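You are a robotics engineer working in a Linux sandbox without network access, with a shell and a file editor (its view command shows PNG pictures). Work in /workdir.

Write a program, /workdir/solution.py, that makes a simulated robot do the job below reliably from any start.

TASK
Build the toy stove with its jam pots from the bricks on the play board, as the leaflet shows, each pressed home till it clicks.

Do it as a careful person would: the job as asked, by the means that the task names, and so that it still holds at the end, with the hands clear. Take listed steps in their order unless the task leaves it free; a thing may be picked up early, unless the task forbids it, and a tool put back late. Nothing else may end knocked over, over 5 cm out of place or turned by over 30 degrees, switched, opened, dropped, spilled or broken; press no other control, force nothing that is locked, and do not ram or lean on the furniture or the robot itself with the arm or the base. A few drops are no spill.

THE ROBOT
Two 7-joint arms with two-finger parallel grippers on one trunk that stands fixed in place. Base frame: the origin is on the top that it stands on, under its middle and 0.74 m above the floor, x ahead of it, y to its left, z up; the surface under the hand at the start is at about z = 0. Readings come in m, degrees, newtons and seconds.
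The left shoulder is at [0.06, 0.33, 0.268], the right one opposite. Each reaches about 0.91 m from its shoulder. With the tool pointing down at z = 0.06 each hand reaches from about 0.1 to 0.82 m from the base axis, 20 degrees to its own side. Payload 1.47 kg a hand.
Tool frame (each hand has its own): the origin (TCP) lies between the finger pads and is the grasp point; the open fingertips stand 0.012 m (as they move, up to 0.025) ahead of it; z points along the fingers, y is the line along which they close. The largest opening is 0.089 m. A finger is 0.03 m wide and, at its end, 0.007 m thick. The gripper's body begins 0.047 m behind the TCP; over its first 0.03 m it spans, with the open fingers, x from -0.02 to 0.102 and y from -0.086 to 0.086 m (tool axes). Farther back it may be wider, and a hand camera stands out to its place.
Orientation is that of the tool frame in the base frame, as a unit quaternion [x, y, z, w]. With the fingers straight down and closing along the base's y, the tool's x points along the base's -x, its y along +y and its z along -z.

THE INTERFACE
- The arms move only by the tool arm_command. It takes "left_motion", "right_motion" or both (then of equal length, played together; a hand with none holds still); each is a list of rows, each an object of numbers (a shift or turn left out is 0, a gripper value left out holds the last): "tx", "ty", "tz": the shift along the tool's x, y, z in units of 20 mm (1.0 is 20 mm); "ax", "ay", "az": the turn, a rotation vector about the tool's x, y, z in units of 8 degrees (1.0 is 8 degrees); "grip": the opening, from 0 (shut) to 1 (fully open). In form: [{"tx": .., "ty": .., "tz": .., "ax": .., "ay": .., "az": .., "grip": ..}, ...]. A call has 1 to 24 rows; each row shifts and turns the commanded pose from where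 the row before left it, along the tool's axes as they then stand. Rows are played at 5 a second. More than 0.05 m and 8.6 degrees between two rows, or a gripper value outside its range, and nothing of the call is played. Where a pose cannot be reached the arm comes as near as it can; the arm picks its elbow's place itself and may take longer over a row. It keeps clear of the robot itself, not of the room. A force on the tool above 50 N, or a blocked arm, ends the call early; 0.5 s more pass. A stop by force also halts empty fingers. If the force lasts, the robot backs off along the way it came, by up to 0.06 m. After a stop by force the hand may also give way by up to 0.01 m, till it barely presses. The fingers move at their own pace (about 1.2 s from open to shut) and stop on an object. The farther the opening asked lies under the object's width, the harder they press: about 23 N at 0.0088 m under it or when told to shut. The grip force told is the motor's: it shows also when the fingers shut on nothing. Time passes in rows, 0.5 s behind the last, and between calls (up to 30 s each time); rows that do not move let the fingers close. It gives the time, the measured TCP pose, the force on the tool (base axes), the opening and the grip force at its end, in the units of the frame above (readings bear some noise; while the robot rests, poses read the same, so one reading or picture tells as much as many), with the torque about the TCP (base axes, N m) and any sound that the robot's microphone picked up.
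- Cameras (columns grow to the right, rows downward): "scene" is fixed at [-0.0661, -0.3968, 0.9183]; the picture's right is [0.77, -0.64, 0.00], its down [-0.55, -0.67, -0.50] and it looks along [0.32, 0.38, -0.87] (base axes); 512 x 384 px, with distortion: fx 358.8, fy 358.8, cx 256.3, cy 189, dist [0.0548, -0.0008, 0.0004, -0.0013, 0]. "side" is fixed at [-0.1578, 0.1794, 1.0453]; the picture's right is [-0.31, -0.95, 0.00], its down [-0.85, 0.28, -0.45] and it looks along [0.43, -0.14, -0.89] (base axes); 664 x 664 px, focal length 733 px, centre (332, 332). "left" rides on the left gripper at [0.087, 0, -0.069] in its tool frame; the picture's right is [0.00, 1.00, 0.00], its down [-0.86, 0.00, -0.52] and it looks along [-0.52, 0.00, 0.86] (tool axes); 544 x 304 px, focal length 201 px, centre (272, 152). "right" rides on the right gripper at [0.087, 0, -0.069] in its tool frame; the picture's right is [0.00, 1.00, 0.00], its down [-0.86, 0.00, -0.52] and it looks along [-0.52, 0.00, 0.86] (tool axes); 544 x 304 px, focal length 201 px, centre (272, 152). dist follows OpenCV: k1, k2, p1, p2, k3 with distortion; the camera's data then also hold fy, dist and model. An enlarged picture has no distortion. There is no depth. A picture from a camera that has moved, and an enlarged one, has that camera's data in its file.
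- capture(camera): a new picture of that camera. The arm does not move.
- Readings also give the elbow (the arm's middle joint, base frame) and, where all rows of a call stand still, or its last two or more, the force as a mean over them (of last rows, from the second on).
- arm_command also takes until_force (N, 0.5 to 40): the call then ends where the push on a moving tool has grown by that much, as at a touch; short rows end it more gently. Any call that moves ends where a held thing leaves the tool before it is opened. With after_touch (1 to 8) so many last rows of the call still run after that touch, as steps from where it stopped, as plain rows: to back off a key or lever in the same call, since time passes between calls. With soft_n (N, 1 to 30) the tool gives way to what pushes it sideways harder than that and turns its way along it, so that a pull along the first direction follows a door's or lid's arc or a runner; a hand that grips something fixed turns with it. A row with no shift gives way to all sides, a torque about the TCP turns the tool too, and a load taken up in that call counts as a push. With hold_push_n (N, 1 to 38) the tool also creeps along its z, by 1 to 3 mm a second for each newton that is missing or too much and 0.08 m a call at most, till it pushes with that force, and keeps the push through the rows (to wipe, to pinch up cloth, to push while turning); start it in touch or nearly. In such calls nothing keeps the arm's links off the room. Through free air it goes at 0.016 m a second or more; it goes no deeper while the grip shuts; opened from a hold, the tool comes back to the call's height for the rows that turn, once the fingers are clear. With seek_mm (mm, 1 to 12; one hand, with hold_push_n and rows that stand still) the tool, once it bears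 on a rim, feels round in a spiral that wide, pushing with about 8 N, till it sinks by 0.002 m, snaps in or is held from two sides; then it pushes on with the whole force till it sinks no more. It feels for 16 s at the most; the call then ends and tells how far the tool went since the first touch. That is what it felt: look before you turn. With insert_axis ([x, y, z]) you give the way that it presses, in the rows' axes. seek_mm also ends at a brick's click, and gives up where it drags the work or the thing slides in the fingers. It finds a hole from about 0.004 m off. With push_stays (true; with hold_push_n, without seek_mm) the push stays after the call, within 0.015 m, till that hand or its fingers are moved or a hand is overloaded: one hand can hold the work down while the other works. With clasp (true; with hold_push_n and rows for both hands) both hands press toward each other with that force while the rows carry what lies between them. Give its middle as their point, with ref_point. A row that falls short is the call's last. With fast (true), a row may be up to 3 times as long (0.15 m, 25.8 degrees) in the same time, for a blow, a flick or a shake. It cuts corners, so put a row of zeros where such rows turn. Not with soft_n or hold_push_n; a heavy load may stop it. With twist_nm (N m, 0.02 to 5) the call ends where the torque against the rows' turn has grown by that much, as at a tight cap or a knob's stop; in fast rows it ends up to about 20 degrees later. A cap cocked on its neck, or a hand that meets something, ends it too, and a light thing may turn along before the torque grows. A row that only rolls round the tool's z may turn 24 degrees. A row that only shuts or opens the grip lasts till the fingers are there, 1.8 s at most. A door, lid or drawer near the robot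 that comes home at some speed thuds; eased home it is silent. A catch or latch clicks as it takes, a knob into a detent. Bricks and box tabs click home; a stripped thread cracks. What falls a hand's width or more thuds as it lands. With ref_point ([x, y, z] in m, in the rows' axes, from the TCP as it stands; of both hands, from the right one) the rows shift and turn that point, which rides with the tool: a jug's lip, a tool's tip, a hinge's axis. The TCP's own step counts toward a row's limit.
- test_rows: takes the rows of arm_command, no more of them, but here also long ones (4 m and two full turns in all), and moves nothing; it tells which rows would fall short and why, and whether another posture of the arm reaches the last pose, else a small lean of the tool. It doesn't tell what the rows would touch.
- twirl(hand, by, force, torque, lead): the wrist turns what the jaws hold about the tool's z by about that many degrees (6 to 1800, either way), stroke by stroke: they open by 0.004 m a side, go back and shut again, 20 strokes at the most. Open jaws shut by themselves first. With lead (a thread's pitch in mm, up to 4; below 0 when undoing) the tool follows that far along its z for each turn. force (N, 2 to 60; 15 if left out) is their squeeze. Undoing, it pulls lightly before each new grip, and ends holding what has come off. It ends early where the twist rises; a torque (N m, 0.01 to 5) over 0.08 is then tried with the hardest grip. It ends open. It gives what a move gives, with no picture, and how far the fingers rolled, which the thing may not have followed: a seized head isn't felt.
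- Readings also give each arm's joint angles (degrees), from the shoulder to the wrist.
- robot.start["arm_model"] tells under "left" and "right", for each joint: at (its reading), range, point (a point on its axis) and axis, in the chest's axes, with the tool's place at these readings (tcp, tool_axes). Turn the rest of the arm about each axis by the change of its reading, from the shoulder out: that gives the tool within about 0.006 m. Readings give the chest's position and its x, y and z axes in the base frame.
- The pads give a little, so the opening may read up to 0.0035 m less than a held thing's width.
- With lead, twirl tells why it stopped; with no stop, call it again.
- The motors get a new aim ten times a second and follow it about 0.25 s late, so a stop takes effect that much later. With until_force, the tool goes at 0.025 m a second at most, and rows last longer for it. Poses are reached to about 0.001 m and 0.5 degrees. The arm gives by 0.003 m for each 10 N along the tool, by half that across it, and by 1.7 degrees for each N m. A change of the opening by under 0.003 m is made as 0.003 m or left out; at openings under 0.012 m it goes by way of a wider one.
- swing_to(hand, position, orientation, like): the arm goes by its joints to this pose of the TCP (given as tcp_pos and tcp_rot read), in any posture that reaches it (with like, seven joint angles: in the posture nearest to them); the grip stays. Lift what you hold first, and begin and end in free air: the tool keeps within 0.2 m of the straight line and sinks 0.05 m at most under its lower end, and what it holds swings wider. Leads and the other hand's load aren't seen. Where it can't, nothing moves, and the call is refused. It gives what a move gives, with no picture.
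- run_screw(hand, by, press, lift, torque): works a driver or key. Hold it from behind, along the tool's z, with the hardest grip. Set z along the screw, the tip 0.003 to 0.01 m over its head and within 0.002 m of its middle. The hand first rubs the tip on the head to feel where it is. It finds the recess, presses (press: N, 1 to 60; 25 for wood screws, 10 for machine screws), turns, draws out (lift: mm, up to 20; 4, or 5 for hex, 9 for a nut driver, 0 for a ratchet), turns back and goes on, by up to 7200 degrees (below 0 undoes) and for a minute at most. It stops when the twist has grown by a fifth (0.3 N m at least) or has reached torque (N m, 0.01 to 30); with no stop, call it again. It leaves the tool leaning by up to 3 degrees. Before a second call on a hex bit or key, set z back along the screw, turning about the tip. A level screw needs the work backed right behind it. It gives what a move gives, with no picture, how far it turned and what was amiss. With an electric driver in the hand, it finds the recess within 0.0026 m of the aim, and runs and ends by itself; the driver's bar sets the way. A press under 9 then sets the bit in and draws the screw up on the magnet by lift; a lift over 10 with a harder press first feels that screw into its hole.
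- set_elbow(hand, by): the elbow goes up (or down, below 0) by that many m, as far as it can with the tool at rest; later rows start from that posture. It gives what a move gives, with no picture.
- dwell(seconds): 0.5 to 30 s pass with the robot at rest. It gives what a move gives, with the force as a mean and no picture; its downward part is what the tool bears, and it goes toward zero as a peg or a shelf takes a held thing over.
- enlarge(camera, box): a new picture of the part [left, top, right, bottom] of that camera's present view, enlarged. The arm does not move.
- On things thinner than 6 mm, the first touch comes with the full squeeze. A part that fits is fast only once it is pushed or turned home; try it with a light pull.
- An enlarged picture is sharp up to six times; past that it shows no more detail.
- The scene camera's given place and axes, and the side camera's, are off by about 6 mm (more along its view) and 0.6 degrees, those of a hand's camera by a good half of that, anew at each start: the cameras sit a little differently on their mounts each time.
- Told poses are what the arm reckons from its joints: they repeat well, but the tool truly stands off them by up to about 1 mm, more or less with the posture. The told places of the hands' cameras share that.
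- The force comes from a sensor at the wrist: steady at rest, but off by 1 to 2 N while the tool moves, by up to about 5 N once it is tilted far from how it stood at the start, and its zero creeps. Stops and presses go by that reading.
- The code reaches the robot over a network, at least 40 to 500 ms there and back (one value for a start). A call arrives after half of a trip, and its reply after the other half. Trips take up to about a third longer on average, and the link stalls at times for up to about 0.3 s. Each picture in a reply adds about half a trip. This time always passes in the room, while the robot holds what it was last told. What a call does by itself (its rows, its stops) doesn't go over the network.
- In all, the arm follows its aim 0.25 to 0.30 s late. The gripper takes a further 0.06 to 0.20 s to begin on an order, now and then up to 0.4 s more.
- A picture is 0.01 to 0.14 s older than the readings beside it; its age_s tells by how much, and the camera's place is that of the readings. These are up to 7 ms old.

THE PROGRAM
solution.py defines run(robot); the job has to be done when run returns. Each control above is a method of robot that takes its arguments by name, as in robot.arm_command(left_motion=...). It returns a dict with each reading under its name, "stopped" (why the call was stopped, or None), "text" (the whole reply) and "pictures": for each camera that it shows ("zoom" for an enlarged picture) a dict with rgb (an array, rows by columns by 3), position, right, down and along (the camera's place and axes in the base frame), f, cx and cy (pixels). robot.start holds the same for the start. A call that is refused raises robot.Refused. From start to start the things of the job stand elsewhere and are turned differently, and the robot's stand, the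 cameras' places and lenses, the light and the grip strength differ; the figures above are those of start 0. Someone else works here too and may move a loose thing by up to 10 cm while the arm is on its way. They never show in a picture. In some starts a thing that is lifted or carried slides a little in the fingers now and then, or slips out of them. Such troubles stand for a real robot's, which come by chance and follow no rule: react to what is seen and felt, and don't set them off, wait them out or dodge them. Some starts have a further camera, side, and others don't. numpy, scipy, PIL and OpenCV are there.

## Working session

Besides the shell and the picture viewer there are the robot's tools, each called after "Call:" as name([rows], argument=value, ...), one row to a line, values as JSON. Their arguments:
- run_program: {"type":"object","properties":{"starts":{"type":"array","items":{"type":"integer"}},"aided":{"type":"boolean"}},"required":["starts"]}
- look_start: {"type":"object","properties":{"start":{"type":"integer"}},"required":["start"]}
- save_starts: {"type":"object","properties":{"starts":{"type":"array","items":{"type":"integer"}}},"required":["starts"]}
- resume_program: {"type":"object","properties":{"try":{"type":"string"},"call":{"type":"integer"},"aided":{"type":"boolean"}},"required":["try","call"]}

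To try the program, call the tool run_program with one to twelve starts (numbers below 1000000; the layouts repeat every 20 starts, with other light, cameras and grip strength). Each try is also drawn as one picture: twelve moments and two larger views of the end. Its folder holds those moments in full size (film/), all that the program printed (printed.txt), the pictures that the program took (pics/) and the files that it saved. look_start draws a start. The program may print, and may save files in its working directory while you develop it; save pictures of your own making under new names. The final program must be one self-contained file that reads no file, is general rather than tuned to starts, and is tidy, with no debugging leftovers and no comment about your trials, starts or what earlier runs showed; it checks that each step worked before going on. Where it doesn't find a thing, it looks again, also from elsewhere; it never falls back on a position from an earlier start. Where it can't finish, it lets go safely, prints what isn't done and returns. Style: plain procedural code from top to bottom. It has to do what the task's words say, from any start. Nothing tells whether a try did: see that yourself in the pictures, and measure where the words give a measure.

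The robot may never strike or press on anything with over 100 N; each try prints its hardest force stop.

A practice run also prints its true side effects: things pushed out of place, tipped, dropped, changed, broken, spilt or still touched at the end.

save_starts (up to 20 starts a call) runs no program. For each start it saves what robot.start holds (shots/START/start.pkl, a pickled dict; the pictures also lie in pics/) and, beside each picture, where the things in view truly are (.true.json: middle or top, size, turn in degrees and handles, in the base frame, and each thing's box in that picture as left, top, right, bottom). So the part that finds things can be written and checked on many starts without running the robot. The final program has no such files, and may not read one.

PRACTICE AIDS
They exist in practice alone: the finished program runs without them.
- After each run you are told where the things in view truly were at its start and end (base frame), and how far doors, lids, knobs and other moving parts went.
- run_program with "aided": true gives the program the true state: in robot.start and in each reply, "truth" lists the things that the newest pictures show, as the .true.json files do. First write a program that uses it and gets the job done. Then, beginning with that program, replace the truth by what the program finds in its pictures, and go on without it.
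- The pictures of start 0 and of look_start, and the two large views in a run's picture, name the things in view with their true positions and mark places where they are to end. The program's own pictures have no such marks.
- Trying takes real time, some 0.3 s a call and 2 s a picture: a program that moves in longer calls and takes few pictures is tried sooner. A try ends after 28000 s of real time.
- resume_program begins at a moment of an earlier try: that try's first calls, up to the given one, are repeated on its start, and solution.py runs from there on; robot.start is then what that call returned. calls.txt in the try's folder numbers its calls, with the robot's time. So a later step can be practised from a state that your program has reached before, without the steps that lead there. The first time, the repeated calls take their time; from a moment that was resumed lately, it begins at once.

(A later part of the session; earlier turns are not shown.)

Call:
run_program(starts=[112,113,114,115,116,117,118,119,120,121,122,123])

```text
start 112: the program ran to its end; ended at 996 s after 638 calls; force stops 0; side effects: none; picture: runs/046_start112/film.png
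truly, at the start (base frame, m): green base plate middle [0.278, 0.059, 0.011], turned -88.0 degrees; black two-by-three brick middle [0.505, 0.18, 0.017], turned -91.0 degrees; white two-by-three brick middle [0.223, 0.173, 0.018], turned 123.0 degrees; white two-by-three brick middle [0.421, 0.376, 0.018], turned 114.0 degrees; orange two-by-three brick middle [0.353, -0.344, 0.012], turned 166.0 degrees; white two-by-three brick middle [0.487, 0.31, 0.018], turned 87.0 degrees; white two-by-three brick middle [0.598, 0.333, 0.012], turned -119.0 degrees; dark grey three-by-three building plate middle [0.371, 0.122, 0.011], turned -164.0 degrees; dark grey three-by-three building plate middle [0.335, -0.072, 0.011], turned -152.0 degrees; white one-by-six brick middle [0.198, -0.265, 0.017], turned 3.0 degrees; purple round brick middle [0.143, -0.113, 0.012], turned -61.0 degrees; blue round brick middle [0.493, 0.014, 0.018], turned -58.0 degrees; red round plate middle [0.21, -0.108, 0.011], turned -75.0 degrees; blue round brick middle [0.273, 0.49, 0.012], turned 86.0 degrees; yellow one-by-two brick middle [0.205, 0.476, 0.012], turned 22.0 degrees; black round plate middle [0.078, -0.14, 0.005], turned 8.0 degrees
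truly, at the end (base frame, m): green base plate middle [0.277, 0.06, 0.011], turned -87.0 degrees; black two-by-three brick middle [0.269, 0.059, 0.024], turned 3.0 degrees; white two-by-three brick middle [0.268, 0.091, 0.043], turned -177.0 degrees; white two-by-three brick middle [0.268, 0.091, 0.024], turned 3.0 degrees; orange two-by-three brick middle [0.269, 0.059, 0.043], turned -177.0 degrees; white two-by-three brick middle [0.271, 0.027, 0.024], turned 3.0 degrees; white two-by-three brick middle [0.271, 0.027, 0.043], turned 3.0 degrees; dark grey three-by-three building plate middle [0.268, 0.083, 0.056], turned 93.0 degrees; dark grey three-by-three building plate middle [0.27, 0.035, 0.056], turned 3.0 degrees; white one-by-six brick middle [0.285, 0.06, 0.069], turned -87.0 degrees; purple round brick middle [0.26, 0.091, 0.069], turned -177.0 degrees; blue round brick middle [0.263, 0.027, 0.088], turned -87.0 degrees; red round plate middle [0.26, 0.091, 0.082], turned -177.0 degrees; blue round brick middle [0.263, 0.027, 0.069], turned 3.0 degrees; yellow one-by-two brick middle [0.285, 0.06, 0.088], turned -87.0 degrees; black round plate middle [0.263, 0.027, 0.101], turned 3.0 degrees
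Slipped out of the fingers: white 2x3 brick
Slipped out of the fingers: purple round brick
16 of 16 bricks are built in.

start 113: the program ran to its end; ended at 1018 s after 724 calls; force stops 0; side effects: none; picture: runs/046_start113/film.png
truly, at the start (base frame, m): green base plate middle [0.278, 0.259, 0.011], turned -88.0 degrees; black two-by-three brick middle [0.13, 0.429, 0.012], turned 87.0 degrees; white two-by-three brick middle [0.313, 0.67, 0.012], turned -101.0 degrees; white two-by-three brick middle [0.131, 0.639, 0.012], turned -157.0 degrees; orange two-by-three brick middle [0.481, 0.19, 0.018], turned 62.0 degrees; white two-by-three brick middle [0.155, 0.556, 0.012], turned -126.0 degrees; white two-by-three brick middle [0.521, 0.445, 0.015], turned -72.0 degrees; dark grey three-by-three building plate middle [0.427, 0.274, 0.011], turned -77.0 degrees; dark grey three-by-three building plate middle [0.305, 0.062, 0.011], turned 142.0 degrees; white one-by-six brick middle [0.185, 0.064, 0.016], turned 126.0 degrees; purple round brick middle [0.137, 0.161, 0.012], turned 110.0 degrees; blue round brick middle [0.225, 0.482, 0.018], turned -117.0 degrees; red round plate middle [0.159, -0.053, 0.005], turned 144.0 degrees; blue round brick middle [0.398, 0.659, 0.012], turned -92.0 degrees; yellow one-by-two brick middle [0.36, 0.404, 0.018], turned -28.0 degrees; black round plate middle [0.234, -0.152, 0.005], turned -113.0 degrees
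truly, at the end (base frame, m): green base plate middle [0.279, 0.261, 0.011], turned -90.0 degrees; black two-by-three brick middle [0.271, 0.261, 0.024], turned 0.0 degrees; white two-by-three brick middle [0.271, 0.229, 0.024], turned 0.0 degrees; white two-by-three brick middle [0.271, 0.293, 0.024], turned 0.0 degrees; orange two-by-three brick middle [0.271, 0.261, 0.043], turned 0.0 degrees; white two-by-three brick middle [0.271, 0.293, 0.043], turned 0.0 degrees; white two-by-three brick middle [0.271, 0.229, 0.043], turned 0.0 degrees; dark grey three-by-three building plate middle [0.271, 0.237, 0.056], turned -180.0 degrees; dark grey three-by-three building plate middle [0.271, 0.285, 0.056], turned -90.0 degrees; white one-by-six brick middle [0.287, 0.261, 0.069], turned 90.0 degrees; purple round brick middle [0.263, 0.293, 0.069], turned 90.0 degrees; blue round brick middle [0.263, 0.229, 0.088], turned -180.0 degrees; red round plate middle [0.263, 0.293, 0.082], turned 90.0 degrees; blue round brick middle [0.263, 0.229, 0.069], turned -180.0 degrees; yellow one-by-two brick middle [0.287, 0.261, 0.088], turned -90.0 degrees; black round plate middle [0.263, 0.229, 0.101], turned 0.0 degrees
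16 of 16 bricks are built in.

start 114: the program ran to its end; ended at 1075 s after 621 calls; force stops 0; side effects: none; picture: runs/046_start114/film.png
truly, at the start (base frame, m): green base plate middle [0.228, 0.109, 0.011], turned -88.0 degrees; black two-by-three brick middle [0.466, 0.122, 0.015], turned -176.0 degrees; white two-by-three brick middle [0.434, 0.344, 0.018], turned 177.0 degrees; white two-by-three brick middle [0.24, 0.235, 0.018], turned -10.0 degrees; orange two-by-three brick middle [0.467, 0.023, 0.015], turned 4.0 degrees; white two-by-three brick middle [0.416, 0.209, 0.018], turned -4.0 degrees; white two-by-three brick middle [0.269, 0.415, 0.018], turned 36.0 degrees; dark grey three-by-three building plate middle [0.387, -0.129, 0.011], turned 35.0 degrees; dark grey three-by-three building plate middle [0.26, -0.073, 0.011], turned 35.0 degrees; white one-by-six brick middle [0.152, -0.032, 0.018], turned -64.0 degrees; purple round brick middle [0.072, -0.125, 0.012], turned 72.0 degrees; red round plate middle [0.184, -0.127, 0.011], turned 177.0 degrees; blue round brick middle [0.326, 0.124, 0.018], turned -144.0 degrees; yellow one-by-two brick middle [0.078, 0.454, 0.012], turned -69.0 degrees; black round plate middle [0.282, -0.199, 0.011], turned 66.0 degrees; red round brick middle [0.184, 0.245, 0.018], turned -5.0 degrees
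truly, at the end (base frame, m): green base plate middle [0.225, 0.108, 0.011], turned -89.0 degrees; black two-by-three brick middle [0.217, 0.108, 0.024], turned 1.0 degrees; white two-by-three brick middle [0.218, 0.076, 0.024], turned -179.0 degrees; white two-by-three brick middle [0.218, 0.076, 0.043], turned -179.0 degrees; orange two-by-three brick middle [0.217, 0.108, 0.043], turned -179.0 degrees; white two-by-three brick middle [0.217, 0.14, 0.024], turned -179.0 degrees; white two-by-three brick middle [0.217, 0.14, 0.043], turned -179.0 degrees; dark grey three-by-three building plate middle [0.217, 0.132, 0.056], turned -179.0 degrees; dark grey three-by-three building plate middle [0.218, 0.084, 0.056], turned -179.0 degrees; white one-by-six brick middle [0.233, 0.108, 0.069], turned -89.0 degrees; purple round brick middle [0.209, 0.139, 0.069], turned -179.0 degrees; blue round brick middle [0.21, 0.075, 0.088], turned -89.0 degrees; red round plate middle [0.209, 0.139, 0.082], turned 91.0 degrees; blue round brick middle [0.21, 0.075, 0.069], turned 91.0 degrees; yellow one-by-two brick middle [0.233, 0.108, 0.088], turned -89.0 degrees; black round plate middle [0.21, 0.075, 0.101], turned -179.0 degrees
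16 of 16 bricks are built in.

start 115: the program ran to its end; ended at 1210 s after 668 calls; force stops 0; side effects: none; picture: runs/046_start115/film.png
truly, at the start (base frame, m): green base plate middle [0.278, 0.159, 0.011], turned -88.0 degrees; white two-by-three brick middle [0.509, 0.165, 0.016], turned 73.0 degrees; white two-by-three brick middle [0.321, 0.478, 0.018], turned -116.0 degrees; orange two-by-three brick middle [0.322, 0.264, 0.018], turned 90.0 degrees; white two-by-three brick middle [0.465, 0.24, 0.018], turned 160.0 degrees; white two-by-three brick middle [0.413, 0.408, 0.018], turned -36.0 degrees; dark grey three-by-three building plate middle [0.461, -0.069, 0.011], turned -1.0 degrees; dark grey three-by-three building plate middle [0.272, -0.051, 0.011], turned -48.0 degrees; white one-by-six brick middle [0.13, 0.107, 0.012], turned 63.0 degrees; purple round brick middle [0.09, 0.018, 0.012], turned 93.0 degrees; blue round brick middle [0.391, 0.154, 0.018], turned 169.0 degrees; red round plate middle [0.222, -0.124, 0.011], turned 69.0 degrees; blue round brick middle [0.373, 0.312, 0.018], turned 144.0 degrees; yellow one-by-two brick middle [0.589, 0.483, 0.012], turned -52.0 degrees; black round plate middle [0.286, 0.055, 0.011], turned -118.0 degrees; red round brick middle [0.151, 0.234, 0.012], turned 90.0 degrees
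truly, at the end (base frame, m): green base plate middle [0.276, 0.16, 0.011], turned -88.0 degrees; black two-by-three brick middle [0.268, 0.159, 0.024], turned -178.0 degrees; white two-by-three brick middle [0.27, 0.127, 0.043], turned -178.0 degrees; white two-by-three brick middle [0.27, 0.127, 0.024], turned -178.0 degrees; orange two-by-three brick middle [0.268, 0.159, 0.043], turned 2.0 degrees; white two-by-three brick middle [0.267, 0.191, 0.024], turned 2.0 degrees; white two-by-three brick middle [0.267, 0.191, 0.043], turned -178.0 degrees; dark grey three-by-three building plate middle [0.269, 0.135, 0.056], turned 92.0 degrees; dark grey three-by-three building plate middle [0.267, 0.183, 0.056], turned 92.0 degrees; white one-by-six brick middle [0.284, 0.16, 0.069], turned -88.0 degrees; purple round brick middle [0.259, 0.191, 0.069], turned -178.0 degrees; blue round brick middle [0.262, 0.127, 0.088], turned -88.0 degrees; red round plate middle [0.259, 0.191, 0.082], turned -88.0 degrees; blue round brick middle [0.262, 0.127, 0.069], turned -178.0 degrees; yellow one-by-two brick middle [0.284, 0.16, 0.088], turned 92.0 degrees; black round plate middle [0.262, 0.127, 0.101], turned 2.0 degrees
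Slipped out of the fingers: white 2x3 brick
16 of 16 bricks are built in.

start 116: the program ran to its end; ended at 774 s after 558 calls; force stops 0; side effects: none; picture: runs/046_start116/film.png
truly, at the start (base frame, m): green base plate middle [0.278, 0.059, 0.011], turned -88.0 degrees; black two-by-three brick middle [0.146, 0.128, 0.012], turned -21.0 degrees; white two-by-three brick middle [0.442, 0.418, 0.015], turned 40.0 degrees; white two-by-three brick middle [0.245, 0.47, 0.012], turned 45.0 degrees; orange two-by-three brick middle [0.492, 0.185, 0.018], turned -123.0 degrees; white two-by-three brick middle [0.445, 0.081, 0.018], turned 177.0 degrees; white two-by-three brick middle [0.304, 0.296, 0.018], turned -58.0 degrees; dark grey three-by-three building plate middle [0.402, -0.062, 0.011], turned 75.0 degrees; dark grey three-by-three building plate middle [0.145, -0.032, 0.005], turned 119.0 degrees; white one-by-six brick middle [0.163, -0.094, 0.015], turned 179.0 degrees; purple round brick middle [0.246, -0.184, 0.018], turned 100.0 degrees; blue round brick middle [0.229, 0.231, 0.018], turned -177.0 degrees; red round plate middle [0.068, -0.22, 0.005], turned -108.0 degrees; blue round brick middle [0.626, 0.301, 0.012], turned -163.0 degrees; yellow one-by-two brick middle [0.369, 0.256, 0.018], turned -20.0 degrees; black round plate middle [0.333, -0.264, 0.011], turned -165.0 degrees
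truly, at the end (base frame, m): green base plate middle [0.275, 0.064, 0.011], turned -90.0 degrees; black two-by-three brick middle [0.267, 0.064, 0.024], turned 0.0 degrees; white two-by-three brick middle [0.267, 0.096, 0.024], turned 0.0 degrees; white two-by-three brick middle [0.267, 0.032, 0.043], turned 0.0 degrees; orange two-by-three brick middle [0.267, 0.064, 0.043], turned -180.0 degrees; white two-by-three brick middle [0.267, 0.032, 0.024], turned -180.0 degrees; white two-by-three brick middle [0.267, 0.096, 0.043], turned -180.0 degrees; dark grey three-by-three building plate middle [0.267, 0.088, 0.056], turned -180.0 degrees; dark grey three-by-three building plate middle [0.267, 0.04, 0.056], turned -180.0 degrees; white one-by-six brick middle [0.283, 0.064, 0.069], turned -90.0 degrees; purple round brick middle [0.259, 0.096, 0.069], turned -90.0 degrees; blue round brick middle [0.259, 0.032, 0.069], turned 0.0 degrees; blue round brick middle [0.259, 0.032, 0.088], turned -90.0 degrees; yellow one-by-two brick middle [0.283, 0.064, 0.088], turned -90.0 degrees; black round plate middle [0.259, 0.032, 0.101], turned -90.0 degrees; red round brick middle [0.235, 0.008, 0.024], turned -127.0 degrees
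16 of 16 bricks are built in.

start 117: the program ran to its end; ended at 847 s after 603 calls; force stops 0; side effects: none; picture: runs/046_start117/film.png
truly, at the start (base frame, m): green base plate middle [0.278, 0.059, 0.011], turned -88.0 degrees; black two-by-three brick middle [0.449, 0.39, 0.018], turned -160.0 degrees; white two-by-three brick middle [0.29, 0.203, 0.018], turned 78.0 degrees; white two-by-three brick middle [0.202, 0.178, 0.018], turned 173.0 degrees; orange two-by-three brick middle [0.499, -0.038, 0.018], turned 166.0 degrees; white two-by-three brick middle [0.55, 0.284, 0.012], turned -89.0 degrees; white two-by-three brick middle [0.411, 0.096, 0.018], turned -21.0 degrees; dark grey three-by-three building plate middle [0.419, -0.229, 0.011], turned 23.0 degrees; dark grey three-by-three building plate middle [0.31, -0.076, 0.011], turned 6.0 degrees; white one-by-six brick middle [0.144, -0.056, 0.012], turned -36.0 degrees; purple round brick middle [0.251, -0.261, 0.018], turned -91.0 degrees; blue round brick middle [0.482, 0.118, 0.018], turned 145.0 degrees; red round plate middle [0.262, -0.165, 0.011], turned 3.0 degrees; blue round brick middle [0.425, 0.193, 0.018], turned 40.0 degrees; yellow one-by-two brick middle [0.38, 0.332, 0.018], turned -63.0 degrees; black round plate middle [0.072, -0.177, 0.005], turned 102.0 degrees
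truly, at the end (base frame, m): green base plate middle [0.274, 0.063, 0.011], turned -87.0 degrees; black two-by-three brick middle [0.266, 0.063, 0.024], turned -177.0 degrees; white two-by-three brick middle [0.265, 0.095, 0.024], turned 3.0 degrees; white two-by-three brick middle [0.265, 0.094, 0.043], turned -177.0 degrees; orange two-by-three brick middle [0.266, 0.062, 0.043], turned -177.0 degrees; white two-by-three brick middle [0.268, 0.031, 0.043], turned -177.0 degrees; white two-by-three brick middle [0.268, 0.031, 0.024], turned -177.0 degrees; dark grey three-by-three building plate middle [0.268, 0.038, 0.056], turned -177.0 degrees; dark grey three-by-three building plate middle [0.265, 0.086, 0.056], turned 93.0 degrees; white one-by-six brick middle [0.282, 0.063, 0.069], turned 93.0 degrees; purple round brick middle [0.257, 0.094, 0.069], turned 92.0 degrees; blue round brick middle [0.26, 0.03, 0.088], turned -87.0 degrees; red round plate middle [0.257, 0.094, 0.082], turned -87.0 degrees; blue round brick middle [0.26, 0.03, 0.069], turned 93.0 degrees; yellow one-by-two brick middle [0.283, 0.063, 0.088], turned 92.0 degrees; black round plate middle [0.26, 0.03, 0.101], turned -87.0 degrees
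16 of 16 bricks are built in.

start 118: the program ran to its end; ended at 1059 s after 717 calls; force stops 0; side effects: none; picture: runs/046_start118/film.png
truly, at the start (base frame, m): green base plate middle [0.278, -0.141, 0.011], turned -88.0 degrees; black two-by-three brick middle [0.106, 0.194, 0.012], turned -84.0 degrees; white two-by-three brick middle [0.224, 0.045, 0.018], turned -20.0 degrees; white two-by-three brick middle [0.615, 0.183, 0.012], turned 106.0 degrees; orange two-by-three brick middle [0.428, -0.372, 0.018], turned 177.0 degrees; white two-by-three brick middle [0.446, -0.221, 0.018], turned 77.0 degrees; white two-by-three brick middle [0.312, 0.173, 0.018], turned 72.0 degrees; dark grey three-by-three building plate middle [0.431, -0.452, 0.011], turned 111.0 degrees; dark grey three-by-three building plate middle [0.164, -0.527, 0.005], turned 29.0 degrees; white one-by-six brick middle [0.187, -0.353, 0.016], turned -11.0 degrees; purple round brick middle [0.154, -0.225, 0.012], turned -34.0 degrees; blue round brick middle [0.111, 0.001, 0.012], turned -99.0 degrees; red round plate middle [0.3, -0.323, 0.011], turned -97.0 degrees; blue round brick middle [0.467, -0.001, 0.018], turned 36.0 degrees; yellow one-by-two brick middle [0.148, -0.078, 0.012], turned 114.0 degrees; black round plate middle [0.243, -0.445, 0.011], turned 173.0 degrees
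truly, at the end (base frame, m): green base plate middle [0.276, -0.146, 0.011], turned -89.0 degrees; black two-by-three brick middle [0.268, -0.146, 0.024], turned -179.0 degrees; white two-by-three brick middle [0.267, -0.114, 0.043], turned 1.0 degrees; white two-by-three brick middle [0.269, -0.178, 0.043], turned 1.0 degrees; orange two-by-three brick middle [0.268, -0.146, 0.043], turned 1.0 degrees; white two-by-three brick middle [0.267, -0.114, 0.024], turned -179.0 degrees; white two-by-three brick middle [0.269, -0.178, 0.024], turned 1.0 degrees; dark grey three-by-three building plate middle [0.268, -0.122, 0.056], turned -179.0 degrees; dark grey three-by-three building plate middle [0.269, -0.17, 0.056], turned -89.0 degrees; white one-by-six brick middle [0.284, -0.146, 0.069], turned -89.0 degrees; purple round brick middle [0.259, -0.115, 0.069], turned -179.0 degrees; blue round brick middle [0.261, -0.178, 0.088], turned 92.0 degrees; red round plate middle [0.259, -0.114, 0.082], turned -89.0 degrees; blue round brick middle [0.261, -0.179, 0.069], turned -89.0 degrees; yellow one-by-two brick middle [0.284, -0.146, 0.088], turned 92.0 degrees; black round plate middle [0.261, -0.178, 0.101], turned -88.0 degrees
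16 of 16 bricks are built in.

start 119: the program ran to its end; ended at 1001 s after 717 calls; force stops 0; side effects: none; picture: runs/046_start119/film.png
truly, at the start (base frame, m): green base plate middle [0.278, -0.091, 0.011], turned -88.0 degrees; black two-by-three brick middle [0.314, 0.324, 0.012], turned -71.0 degrees; white two-by-three brick middle [0.511, 0.135, 0.015], turned 96.0 degrees; white two-by-three brick middle [0.55, 0.27, 0.012], turned -17.0 degrees; orange two-by-three brick middle [0.366, -0.204, 0.018], turned 39.0 degrees; white two-by-three brick middle [0.379, 0.124, 0.018], turned -75.0 degrees; white two-by-three brick middle [0.364, 0.253, 0.017], turned -11.0 degrees; dark grey three-by-three building plate middle [0.506, -0.194, 0.01], turned -68.0 degrees; dark grey three-by-three building plate middle [0.219, -0.3, 0.011], turned -166.0 degrees; white one-by-six brick middle [0.151, -0.15, 0.012], turned -135.0 degrees; purple round brick middle [0.303, -0.22, 0.018], turned -95.0 degrees; blue round brick middle [0.229, 0.354, 0.012], turned -153.0 degrees; red round plate middle [0.297, -0.481, 0.005], turned 82.0 degrees; blue round brick middle [0.155, 0.056, 0.012], turned 116.0 degrees; yellow one-by-two brick middle [0.589, 0.159, 0.012], turned 162.0 degrees; black round plate middle [0.171, -0.455, 0.005], turned -72.0 degrees
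truly, at the end (base frame, m): green base plate middle [0.279, -0.083, 0.011], turned -91.0 degrees; black two-by-three brick middle [0.271, -0.083, 0.024], turned 179.0 degrees; white two-by-three brick middle [0.27, -0.115, 0.043], turned 179.0 degrees; white two-by-three brick middle [0.271, -0.051, 0.043], turned 179.0 degrees; orange two-by-three brick middle [0.271, -0.083, 0.043], turned -1.0 degrees; white two-by-three brick middle [0.271, -0.051, 0.024], turned 179.0 degrees; white two-by-three brick middle [0.27, -0.115, 0.024], turned 179.0 degrees; dark grey three-by-three building plate middle [0.271, -0.107, 0.056], turned -1.0 degrees; dark grey three-by-three building plate middle [0.271, -0.059, 0.056], turned -91.0 degrees; white one-by-six brick middle [0.287, -0.083, 0.069], turned -91.0 degrees; purple round brick middle [0.263, -0.051, 0.069], turned 179.0 degrees; blue round brick middle [0.263, -0.115, 0.088], turned -1.0 degrees; red round plate middle [0.263, -0.051, 0.082], turned 179.0 degrees; blue round brick middle [0.262, -0.115, 0.069], turned 0.0 degrees; yellow one-by-two brick middle [0.287, -0.083, 0.088], turned -91.0 degrees; black round plate middle [0.263, -0.115, 0.101], turned 179.0 degrees
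Slipped out of the fingers: grey 3x3 plate
Slipped out of the fingers: red small round brick
16 of 16 bricks are built in.

start 120: the program ran to its end; ended at 1093 s after 625 calls; force stops 0; side effects: none; picture: runs/046_start120/film.png
truly, at the start (base frame, m): green base plate middle [0.301, 0.061, 0.011], turned -90.0 degrees; black two-by-three brick middle [0.248, 0.491, 0.012], turned -169.0 degrees; white two-by-three brick middle [0.448, 0.021, 0.018], turned -14.0 degrees; white two-by-three brick middle [0.456, 0.338, 0.018], turned 153.0 degrees; orange two-by-three brick middle [0.486, -0.22, 0.018], turned -1.0 degrees; white two-by-three brick middle [0.121, 0.428, 0.012], turned 123.0 degrees; white two-by-three brick middle [0.388, 0.416, 0.015], turned 74.0 degrees; dark grey three-by-three building plate middle [0.414, -0.243, 0.011], turned 6.0 degrees; dark grey three-by-three building plate middle [0.298, -0.052, 0.011], turned 81.0 degrees; white one-by-six brick middle [0.245, -0.19, 0.018], turned 101.0 degrees; purple round brick middle [0.163, -0.033, 0.012], turned 157.0 degrees; blue round brick middle [0.506, 0.162, 0.018], turned 96.0 degrees; red round plate middle [0.096, -0.217, 0.005], turned -117.0 degrees; blue round brick middle [0.087, 0.177, 0.012], turned -69.0 degrees; yellow one-by-two brick middle [0.398, 0.218, 0.018], turned 22.0 degrees; black round plate middle [0.35, -0.26, 0.011], turned -179.0 degrees
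truly, at the end (base frame, m): green base plate middle [0.301, 0.058, 0.011], turned -90.0 degrees; black two-by-three brick middle [0.293, 0.058, 0.024], turned 0.0 degrees; white two-by-three brick middle [0.293, 0.09, 0.043], turned 0.0 degrees; white two-by-three brick middle [0.293, 0.026, 0.024], turned 0.0 degrees; orange two-by-three brick middle [0.293, 0.058, 0.043], turned 0.0 degrees; white two-by-three brick middle [0.293, 0.026, 0.043], turned -180.0 degrees; white two-by-three brick middle [0.292, 0.09, 0.024], turned 0.0 degrees; dark grey three-by-three building plate middle [0.293, 0.034, 0.056], turned -180.0 degrees; dark grey three-by-three building plate middle [0.293, 0.082, 0.056], turned 90.0 degrees; white one-by-six brick middle [0.309, 0.058, 0.069], turned 90.0 degrees; purple round brick middle [0.285, 0.09, 0.069], turned 0.0 degrees; blue round brick middle [0.285, 0.026, 0.069], turned -180.0 degrees; red round plate middle [0.285, 0.09, 0.082], turned 90.0 degrees; blue round brick middle [0.285, 0.026, 0.088], turned 0.0 degrees; yellow one-by-two brick middle [0.309, 0.058, 0.088], turned -90.0 degrees; black round plate middle [0.285, 0.026, 0.101], turned 90.0 degrees
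16 of 16 bricks are built in.

start 121: the program ran to its end; ended at 909 s after 613 calls; force stops 0; side effects: none; picture: runs/046_start121/film.png
truly, at the start (base frame, m): green base plate middle [0.278, 0.059, 0.011], turned -88.0 degrees; black two-by-three brick middle [0.427, 0.349, 0.018], turned -168.0 degrees; white two-by-three brick middle [0.209, 0.423, 0.015], turned 87.0 degrees; white two-by-three brick middle [0.576, 0.347, 0.012], turned 173.0 degrees; orange two-by-three brick middle [0.378, 0.083, 0.018], turned -52.0 degrees; white two-by-three brick middle [0.292, 0.198, 0.018], turned -126.0 degrees; white two-by-three brick middle [0.397, 0.192, 0.018], turned -34.0 degrees; dark grey three-by-three building plate middle [0.33, -0.335, 0.005], turned 85.0 degrees; dark grey three-by-three building plate middle [0.283, -0.068, 0.011], turned 42.0 degrees; white one-by-six brick middle [0.094, -0.093, 0.012], turned -137.0 degrees; purple round brick middle [0.221, -0.16, 0.018], turned 105.0 degrees; blue round brick middle [0.55, 0.405, 0.012], turned -38.0 degrees; red round plate middle [0.259, -0.339, 0.005], turned 108.0 degrees; blue round brick middle [0.297, 0.267, 0.018], turned 55.0 degrees; yellow one-by-two brick middle [0.193, 0.07, 0.016], turned -172.0 degrees; black round plate middle [0.12, -0.166, 0.005], turned 164.0 degrees
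truly, at the end (base frame, m): green base plate middle [0.275, 0.06, 0.011], turned -89.0 degrees; black two-by-three brick middle [0.267, 0.06, 0.024], turned -179.0 degrees; white two-by-three brick middle [0.267, 0.028, 0.043], turned 1.0 degrees; white two-by-three brick middle [0.266, 0.092, 0.043], turned 1.0 degrees; orange two-by-three brick middle [0.267, 0.06, 0.043], turned 1.0 degrees; white two-by-three brick middle [0.266, 0.092, 0.024], turned -179.0 degrees; white two-by-three brick middle [0.267, 0.028, 0.024], turned -179.0 degrees; dark grey three-by-three building plate middle [0.267, 0.036, 0.056], turned 91.0 degrees; dark grey three-by-three building plate middle [0.266, 0.084, 0.056], turned -179.0 degrees; white one-by-six brick middle [0.283, 0.06, 0.069], turned -89.0 degrees; purple round brick middle [0.258, 0.092, 0.069], turned -89.0 degrees; blue round brick middle [0.259, 0.027, 0.088], turned 91.0 degrees; red round plate middle [0.258, 0.092, 0.082], turned -179.0 degrees; blue round brick middle [0.259, 0.027, 0.069], turned -89.0 degrees; yellow one-by-two brick middle [0.283, 0.06, 0.088], turned 91.0 degrees; black round plate middle [0.259, 0.027, 0.101], turned -179.0 degrees
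Slipped out of the fingers: black 2x3 brick
Slipped out of the fingers: black round plate
16 of 16 bricks are built in.

start 122: the program ran to its end; ended at 873 s after 600 calls; force stops 0; side effects: none; picture: runs/046_start122/film.png
truly, at the start (base frame, m): green base plate middle [0.278, 0.059, 0.011], turned -88.0 degrees; black two-by-three brick middle [0.193, 0.243, 0.016], turned 78.0 degrees; white two-by-three brick middle [0.418, 0.033, 0.018], turned -31.0 degrees; white two-by-three brick middle [0.373, 0.495, 0.012], turned 146.0 degrees; orange two-by-three brick middle [0.391, 0.178, 0.018], turned -164.0 degrees; white two-by-three brick middle [0.514, 0.226, 0.016], turned 149.0 degrees; white two-by-three brick middle [0.28, 0.314, 0.018], turned 144.0 degrees; dark grey three-by-three building plate middle [0.482, -0.166, 0.011], turned 170.0 degrees; dark grey three-by-three building plate middle [0.116, -0.116, 0.005], turned 126.0 degrees; white one-by-six brick middle [0.174, -0.015, 0.012], turned -90.0 degrees; purple round brick middle [0.128, -0.026, 0.012], turned 109.0 degrees; blue round brick middle [0.376, 0.417, 0.012], turned -46.0 degrees; red round plate middle [0.317, -0.292, 0.009], turned 165.0 degrees; blue round brick middle [0.188, 0.425, 0.012], turned 76.0 degrees; yellow one-by-two brick middle [0.573, 0.392, 0.012], turned 4.0 degrees; black round plate middle [0.215, -0.214, 0.011], turned 121.0 degrees
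truly, at the end (base frame, m): green base plate middle [0.276, 0.063, 0.011], turned -90.0 degrees; black two-by-three brick middle [0.268, 0.063, 0.024], turned 0.0 degrees; white two-by-three brick middle [0.268, 0.031, 0.024], turned -180.0 degrees; white two-by-three brick middle [0.268, 0.095, 0.024], turned 0.0 degrees; orange two-by-three brick middle [0.268, 0.063, 0.043], turned -180.0 degrees; white two-by-three brick middle [0.268, 0.031, 0.043], turned -180.0 degrees; white two-by-three brick middle [0.268, 0.095, 0.043], turned 0.0 degrees; dark grey three-by-three building plate middle [0.268, 0.087, 0.056], turned -180.0 degrees; dark grey three-by-three building plate middle [0.268, 0.039, 0.056], turned -180.0 degrees; white one-by-six brick middle [0.284, 0.063, 0.069], turned -90.0 degrees; purple round brick middle [0.26, 0.095, 0.069], turned -90.0 degrees; blue round brick middle [0.26, 0.031, 0.069], turned 0.0 degrees; red round plate middle [0.26, 0.095, 0.082], turned -90.0 degrees; blue round brick middle [0.26, 0.031, 0.088], turned -90.0 degrees; yellow one-by-two brick middle [0.284, 0.063, 0.088], turned -90.0 degrees; black round plate middle [0.26, 0.031, 0.101], turned 90.0 degrees
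16 of 16 bricks are built in.

start 123: the program ran to its end; ended at 1101 s after 724 calls; force stops 0; side effects: none; picture: runs/046_start123/film.png
truly, at the start (base frame, m): green base plate middle [0.278, 0.159, 0.011], turned -88.0 degrees; black two-by-three brick middle [0.201, 0.369, 0.018], turned 167.0 degrees; white two-by-three brick middle [0.269, 0.53, 0.012], turned 111.0 degrees; white two-by-three brick middle [0.246, 0.259, 0.018], turned 4.0 degrees; orange two-by-three brick middle [0.385, 0.074, 0.018], turned -51.0 degrees; white two-by-three brick middle [0.429, 0.161, 0.018], turned 72.0 degrees; white two-by-three brick middle [0.371, 0.538, 0.012], turned 15.0 degrees; dark grey three-by-three building plate middle [0.449, -0.213, 0.005], turned 163.0 degrees; dark grey three-by-three building plate middle [0.223, -0.022, 0.011], turned -129.0 degrees; white one-by-six brick middle [0.095, 0.008, 0.012], turned 55.0 degrees; purple round brick middle [0.219, -0.171, 0.018], turned 175.0 degrees; blue round brick middle [0.449, 0.497, 0.018], turned 105.0 degrees; red round plate middle [0.278, -0.186, 0.01], turned 180.0 degrees; yellow one-by-two brick middle [0.364, 0.381, 0.018], turned 30.0 degrees; black round plate middle [0.068, -0.113, 0.005], turned 72.0 degrees; red round brick middle [0.496, 0.472, 0.018], turned 39.0 degrees
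truly, at the end (base frame, m): green base plate middle [0.276, 0.159, 0.011], turned -89.0 degrees; black two-by-three brick middle [0.268, 0.159, 0.024], turned 1.0 degrees; white two-by-three brick middle [0.268, 0.127, 0.024], turned 1.0 degrees; white two-by-three brick middle [0.268, 0.127, 0.043], turned -179.0 degrees; orange two-by-three brick middle [0.268, 0.159, 0.043], turned 1.0 degrees; white two-by-three brick middle [0.268, 0.191, 0.024], turned 1.0 degrees; white two-by-three brick middle [0.268, 0.191, 0.043], turned -179.0 degrees; dark grey three-by-three building plate middle [0.268, 0.135, 0.056], turned -179.0 degrees; dark grey three-by-three building plate middle [0.268, 0.183, 0.056], turned 0.0 degrees; white one-by-six brick middle [0.284, 0.159, 0.069], turned -90.0 degrees; purple round brick middle [0.26, 0.191, 0.069], turned -180.0 degrees; blue round brick middle [0.26, 0.127, 0.069], turned 90.0 degrees; red round plate middle [0.26, 0.191, 0.082], turned 90.0 degrees; blue round brick middle [0.26, 0.127, 0.088], turned -90.0 degrees; yellow one-by-two brick middle [0.284, 0.16, 0.088], turned -90.0 degrees; black round plate middle [0.261, 0.127, 0.101], turned 90.0 degrees
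Slipped out of the fingers: orange 2x3 brick
Slipped out of the fingers: yellow 1x2 brick
16 of 16 bricks are built in.
```

```bash
cd /workdir; ls runs/046_start112 runs/046_start112/film; ls runs/046_start112/pics | tail -3; python3 - <<'E'
import cv2,glob,numpy as np
ims=[]
for s in range(112,124):
    fs=sorted(f for f in glob.glob(f'runs/046_start{s}/pics/*.png'))
    im=cv2.imread(fs[-1]); cv2.putText(im,str(s),(4,20),0,0.7,(0,255,255),2); ims.append(cv2.resize(im,(544,304)))
cv2.imwrite('v/a.png',np.vstack([np.hstack(ims[i:i+3]) for i in range(0,12,3)]))
E
```

```text
runs/046_start112:
calls.txt
film
film.png
pics
printed.txt
solution.py

runs/046_start112/film:
00_0s.png
01_36s.png
02_71s.png
03_110s.png
04_161s.png
05_227s.png
06_354s.png
07_491s.png
08_640s.png
09_751s.png
10_881s.png
11_996s.png
681_zoom.png
693_zoom.json
693_zoom.png
```

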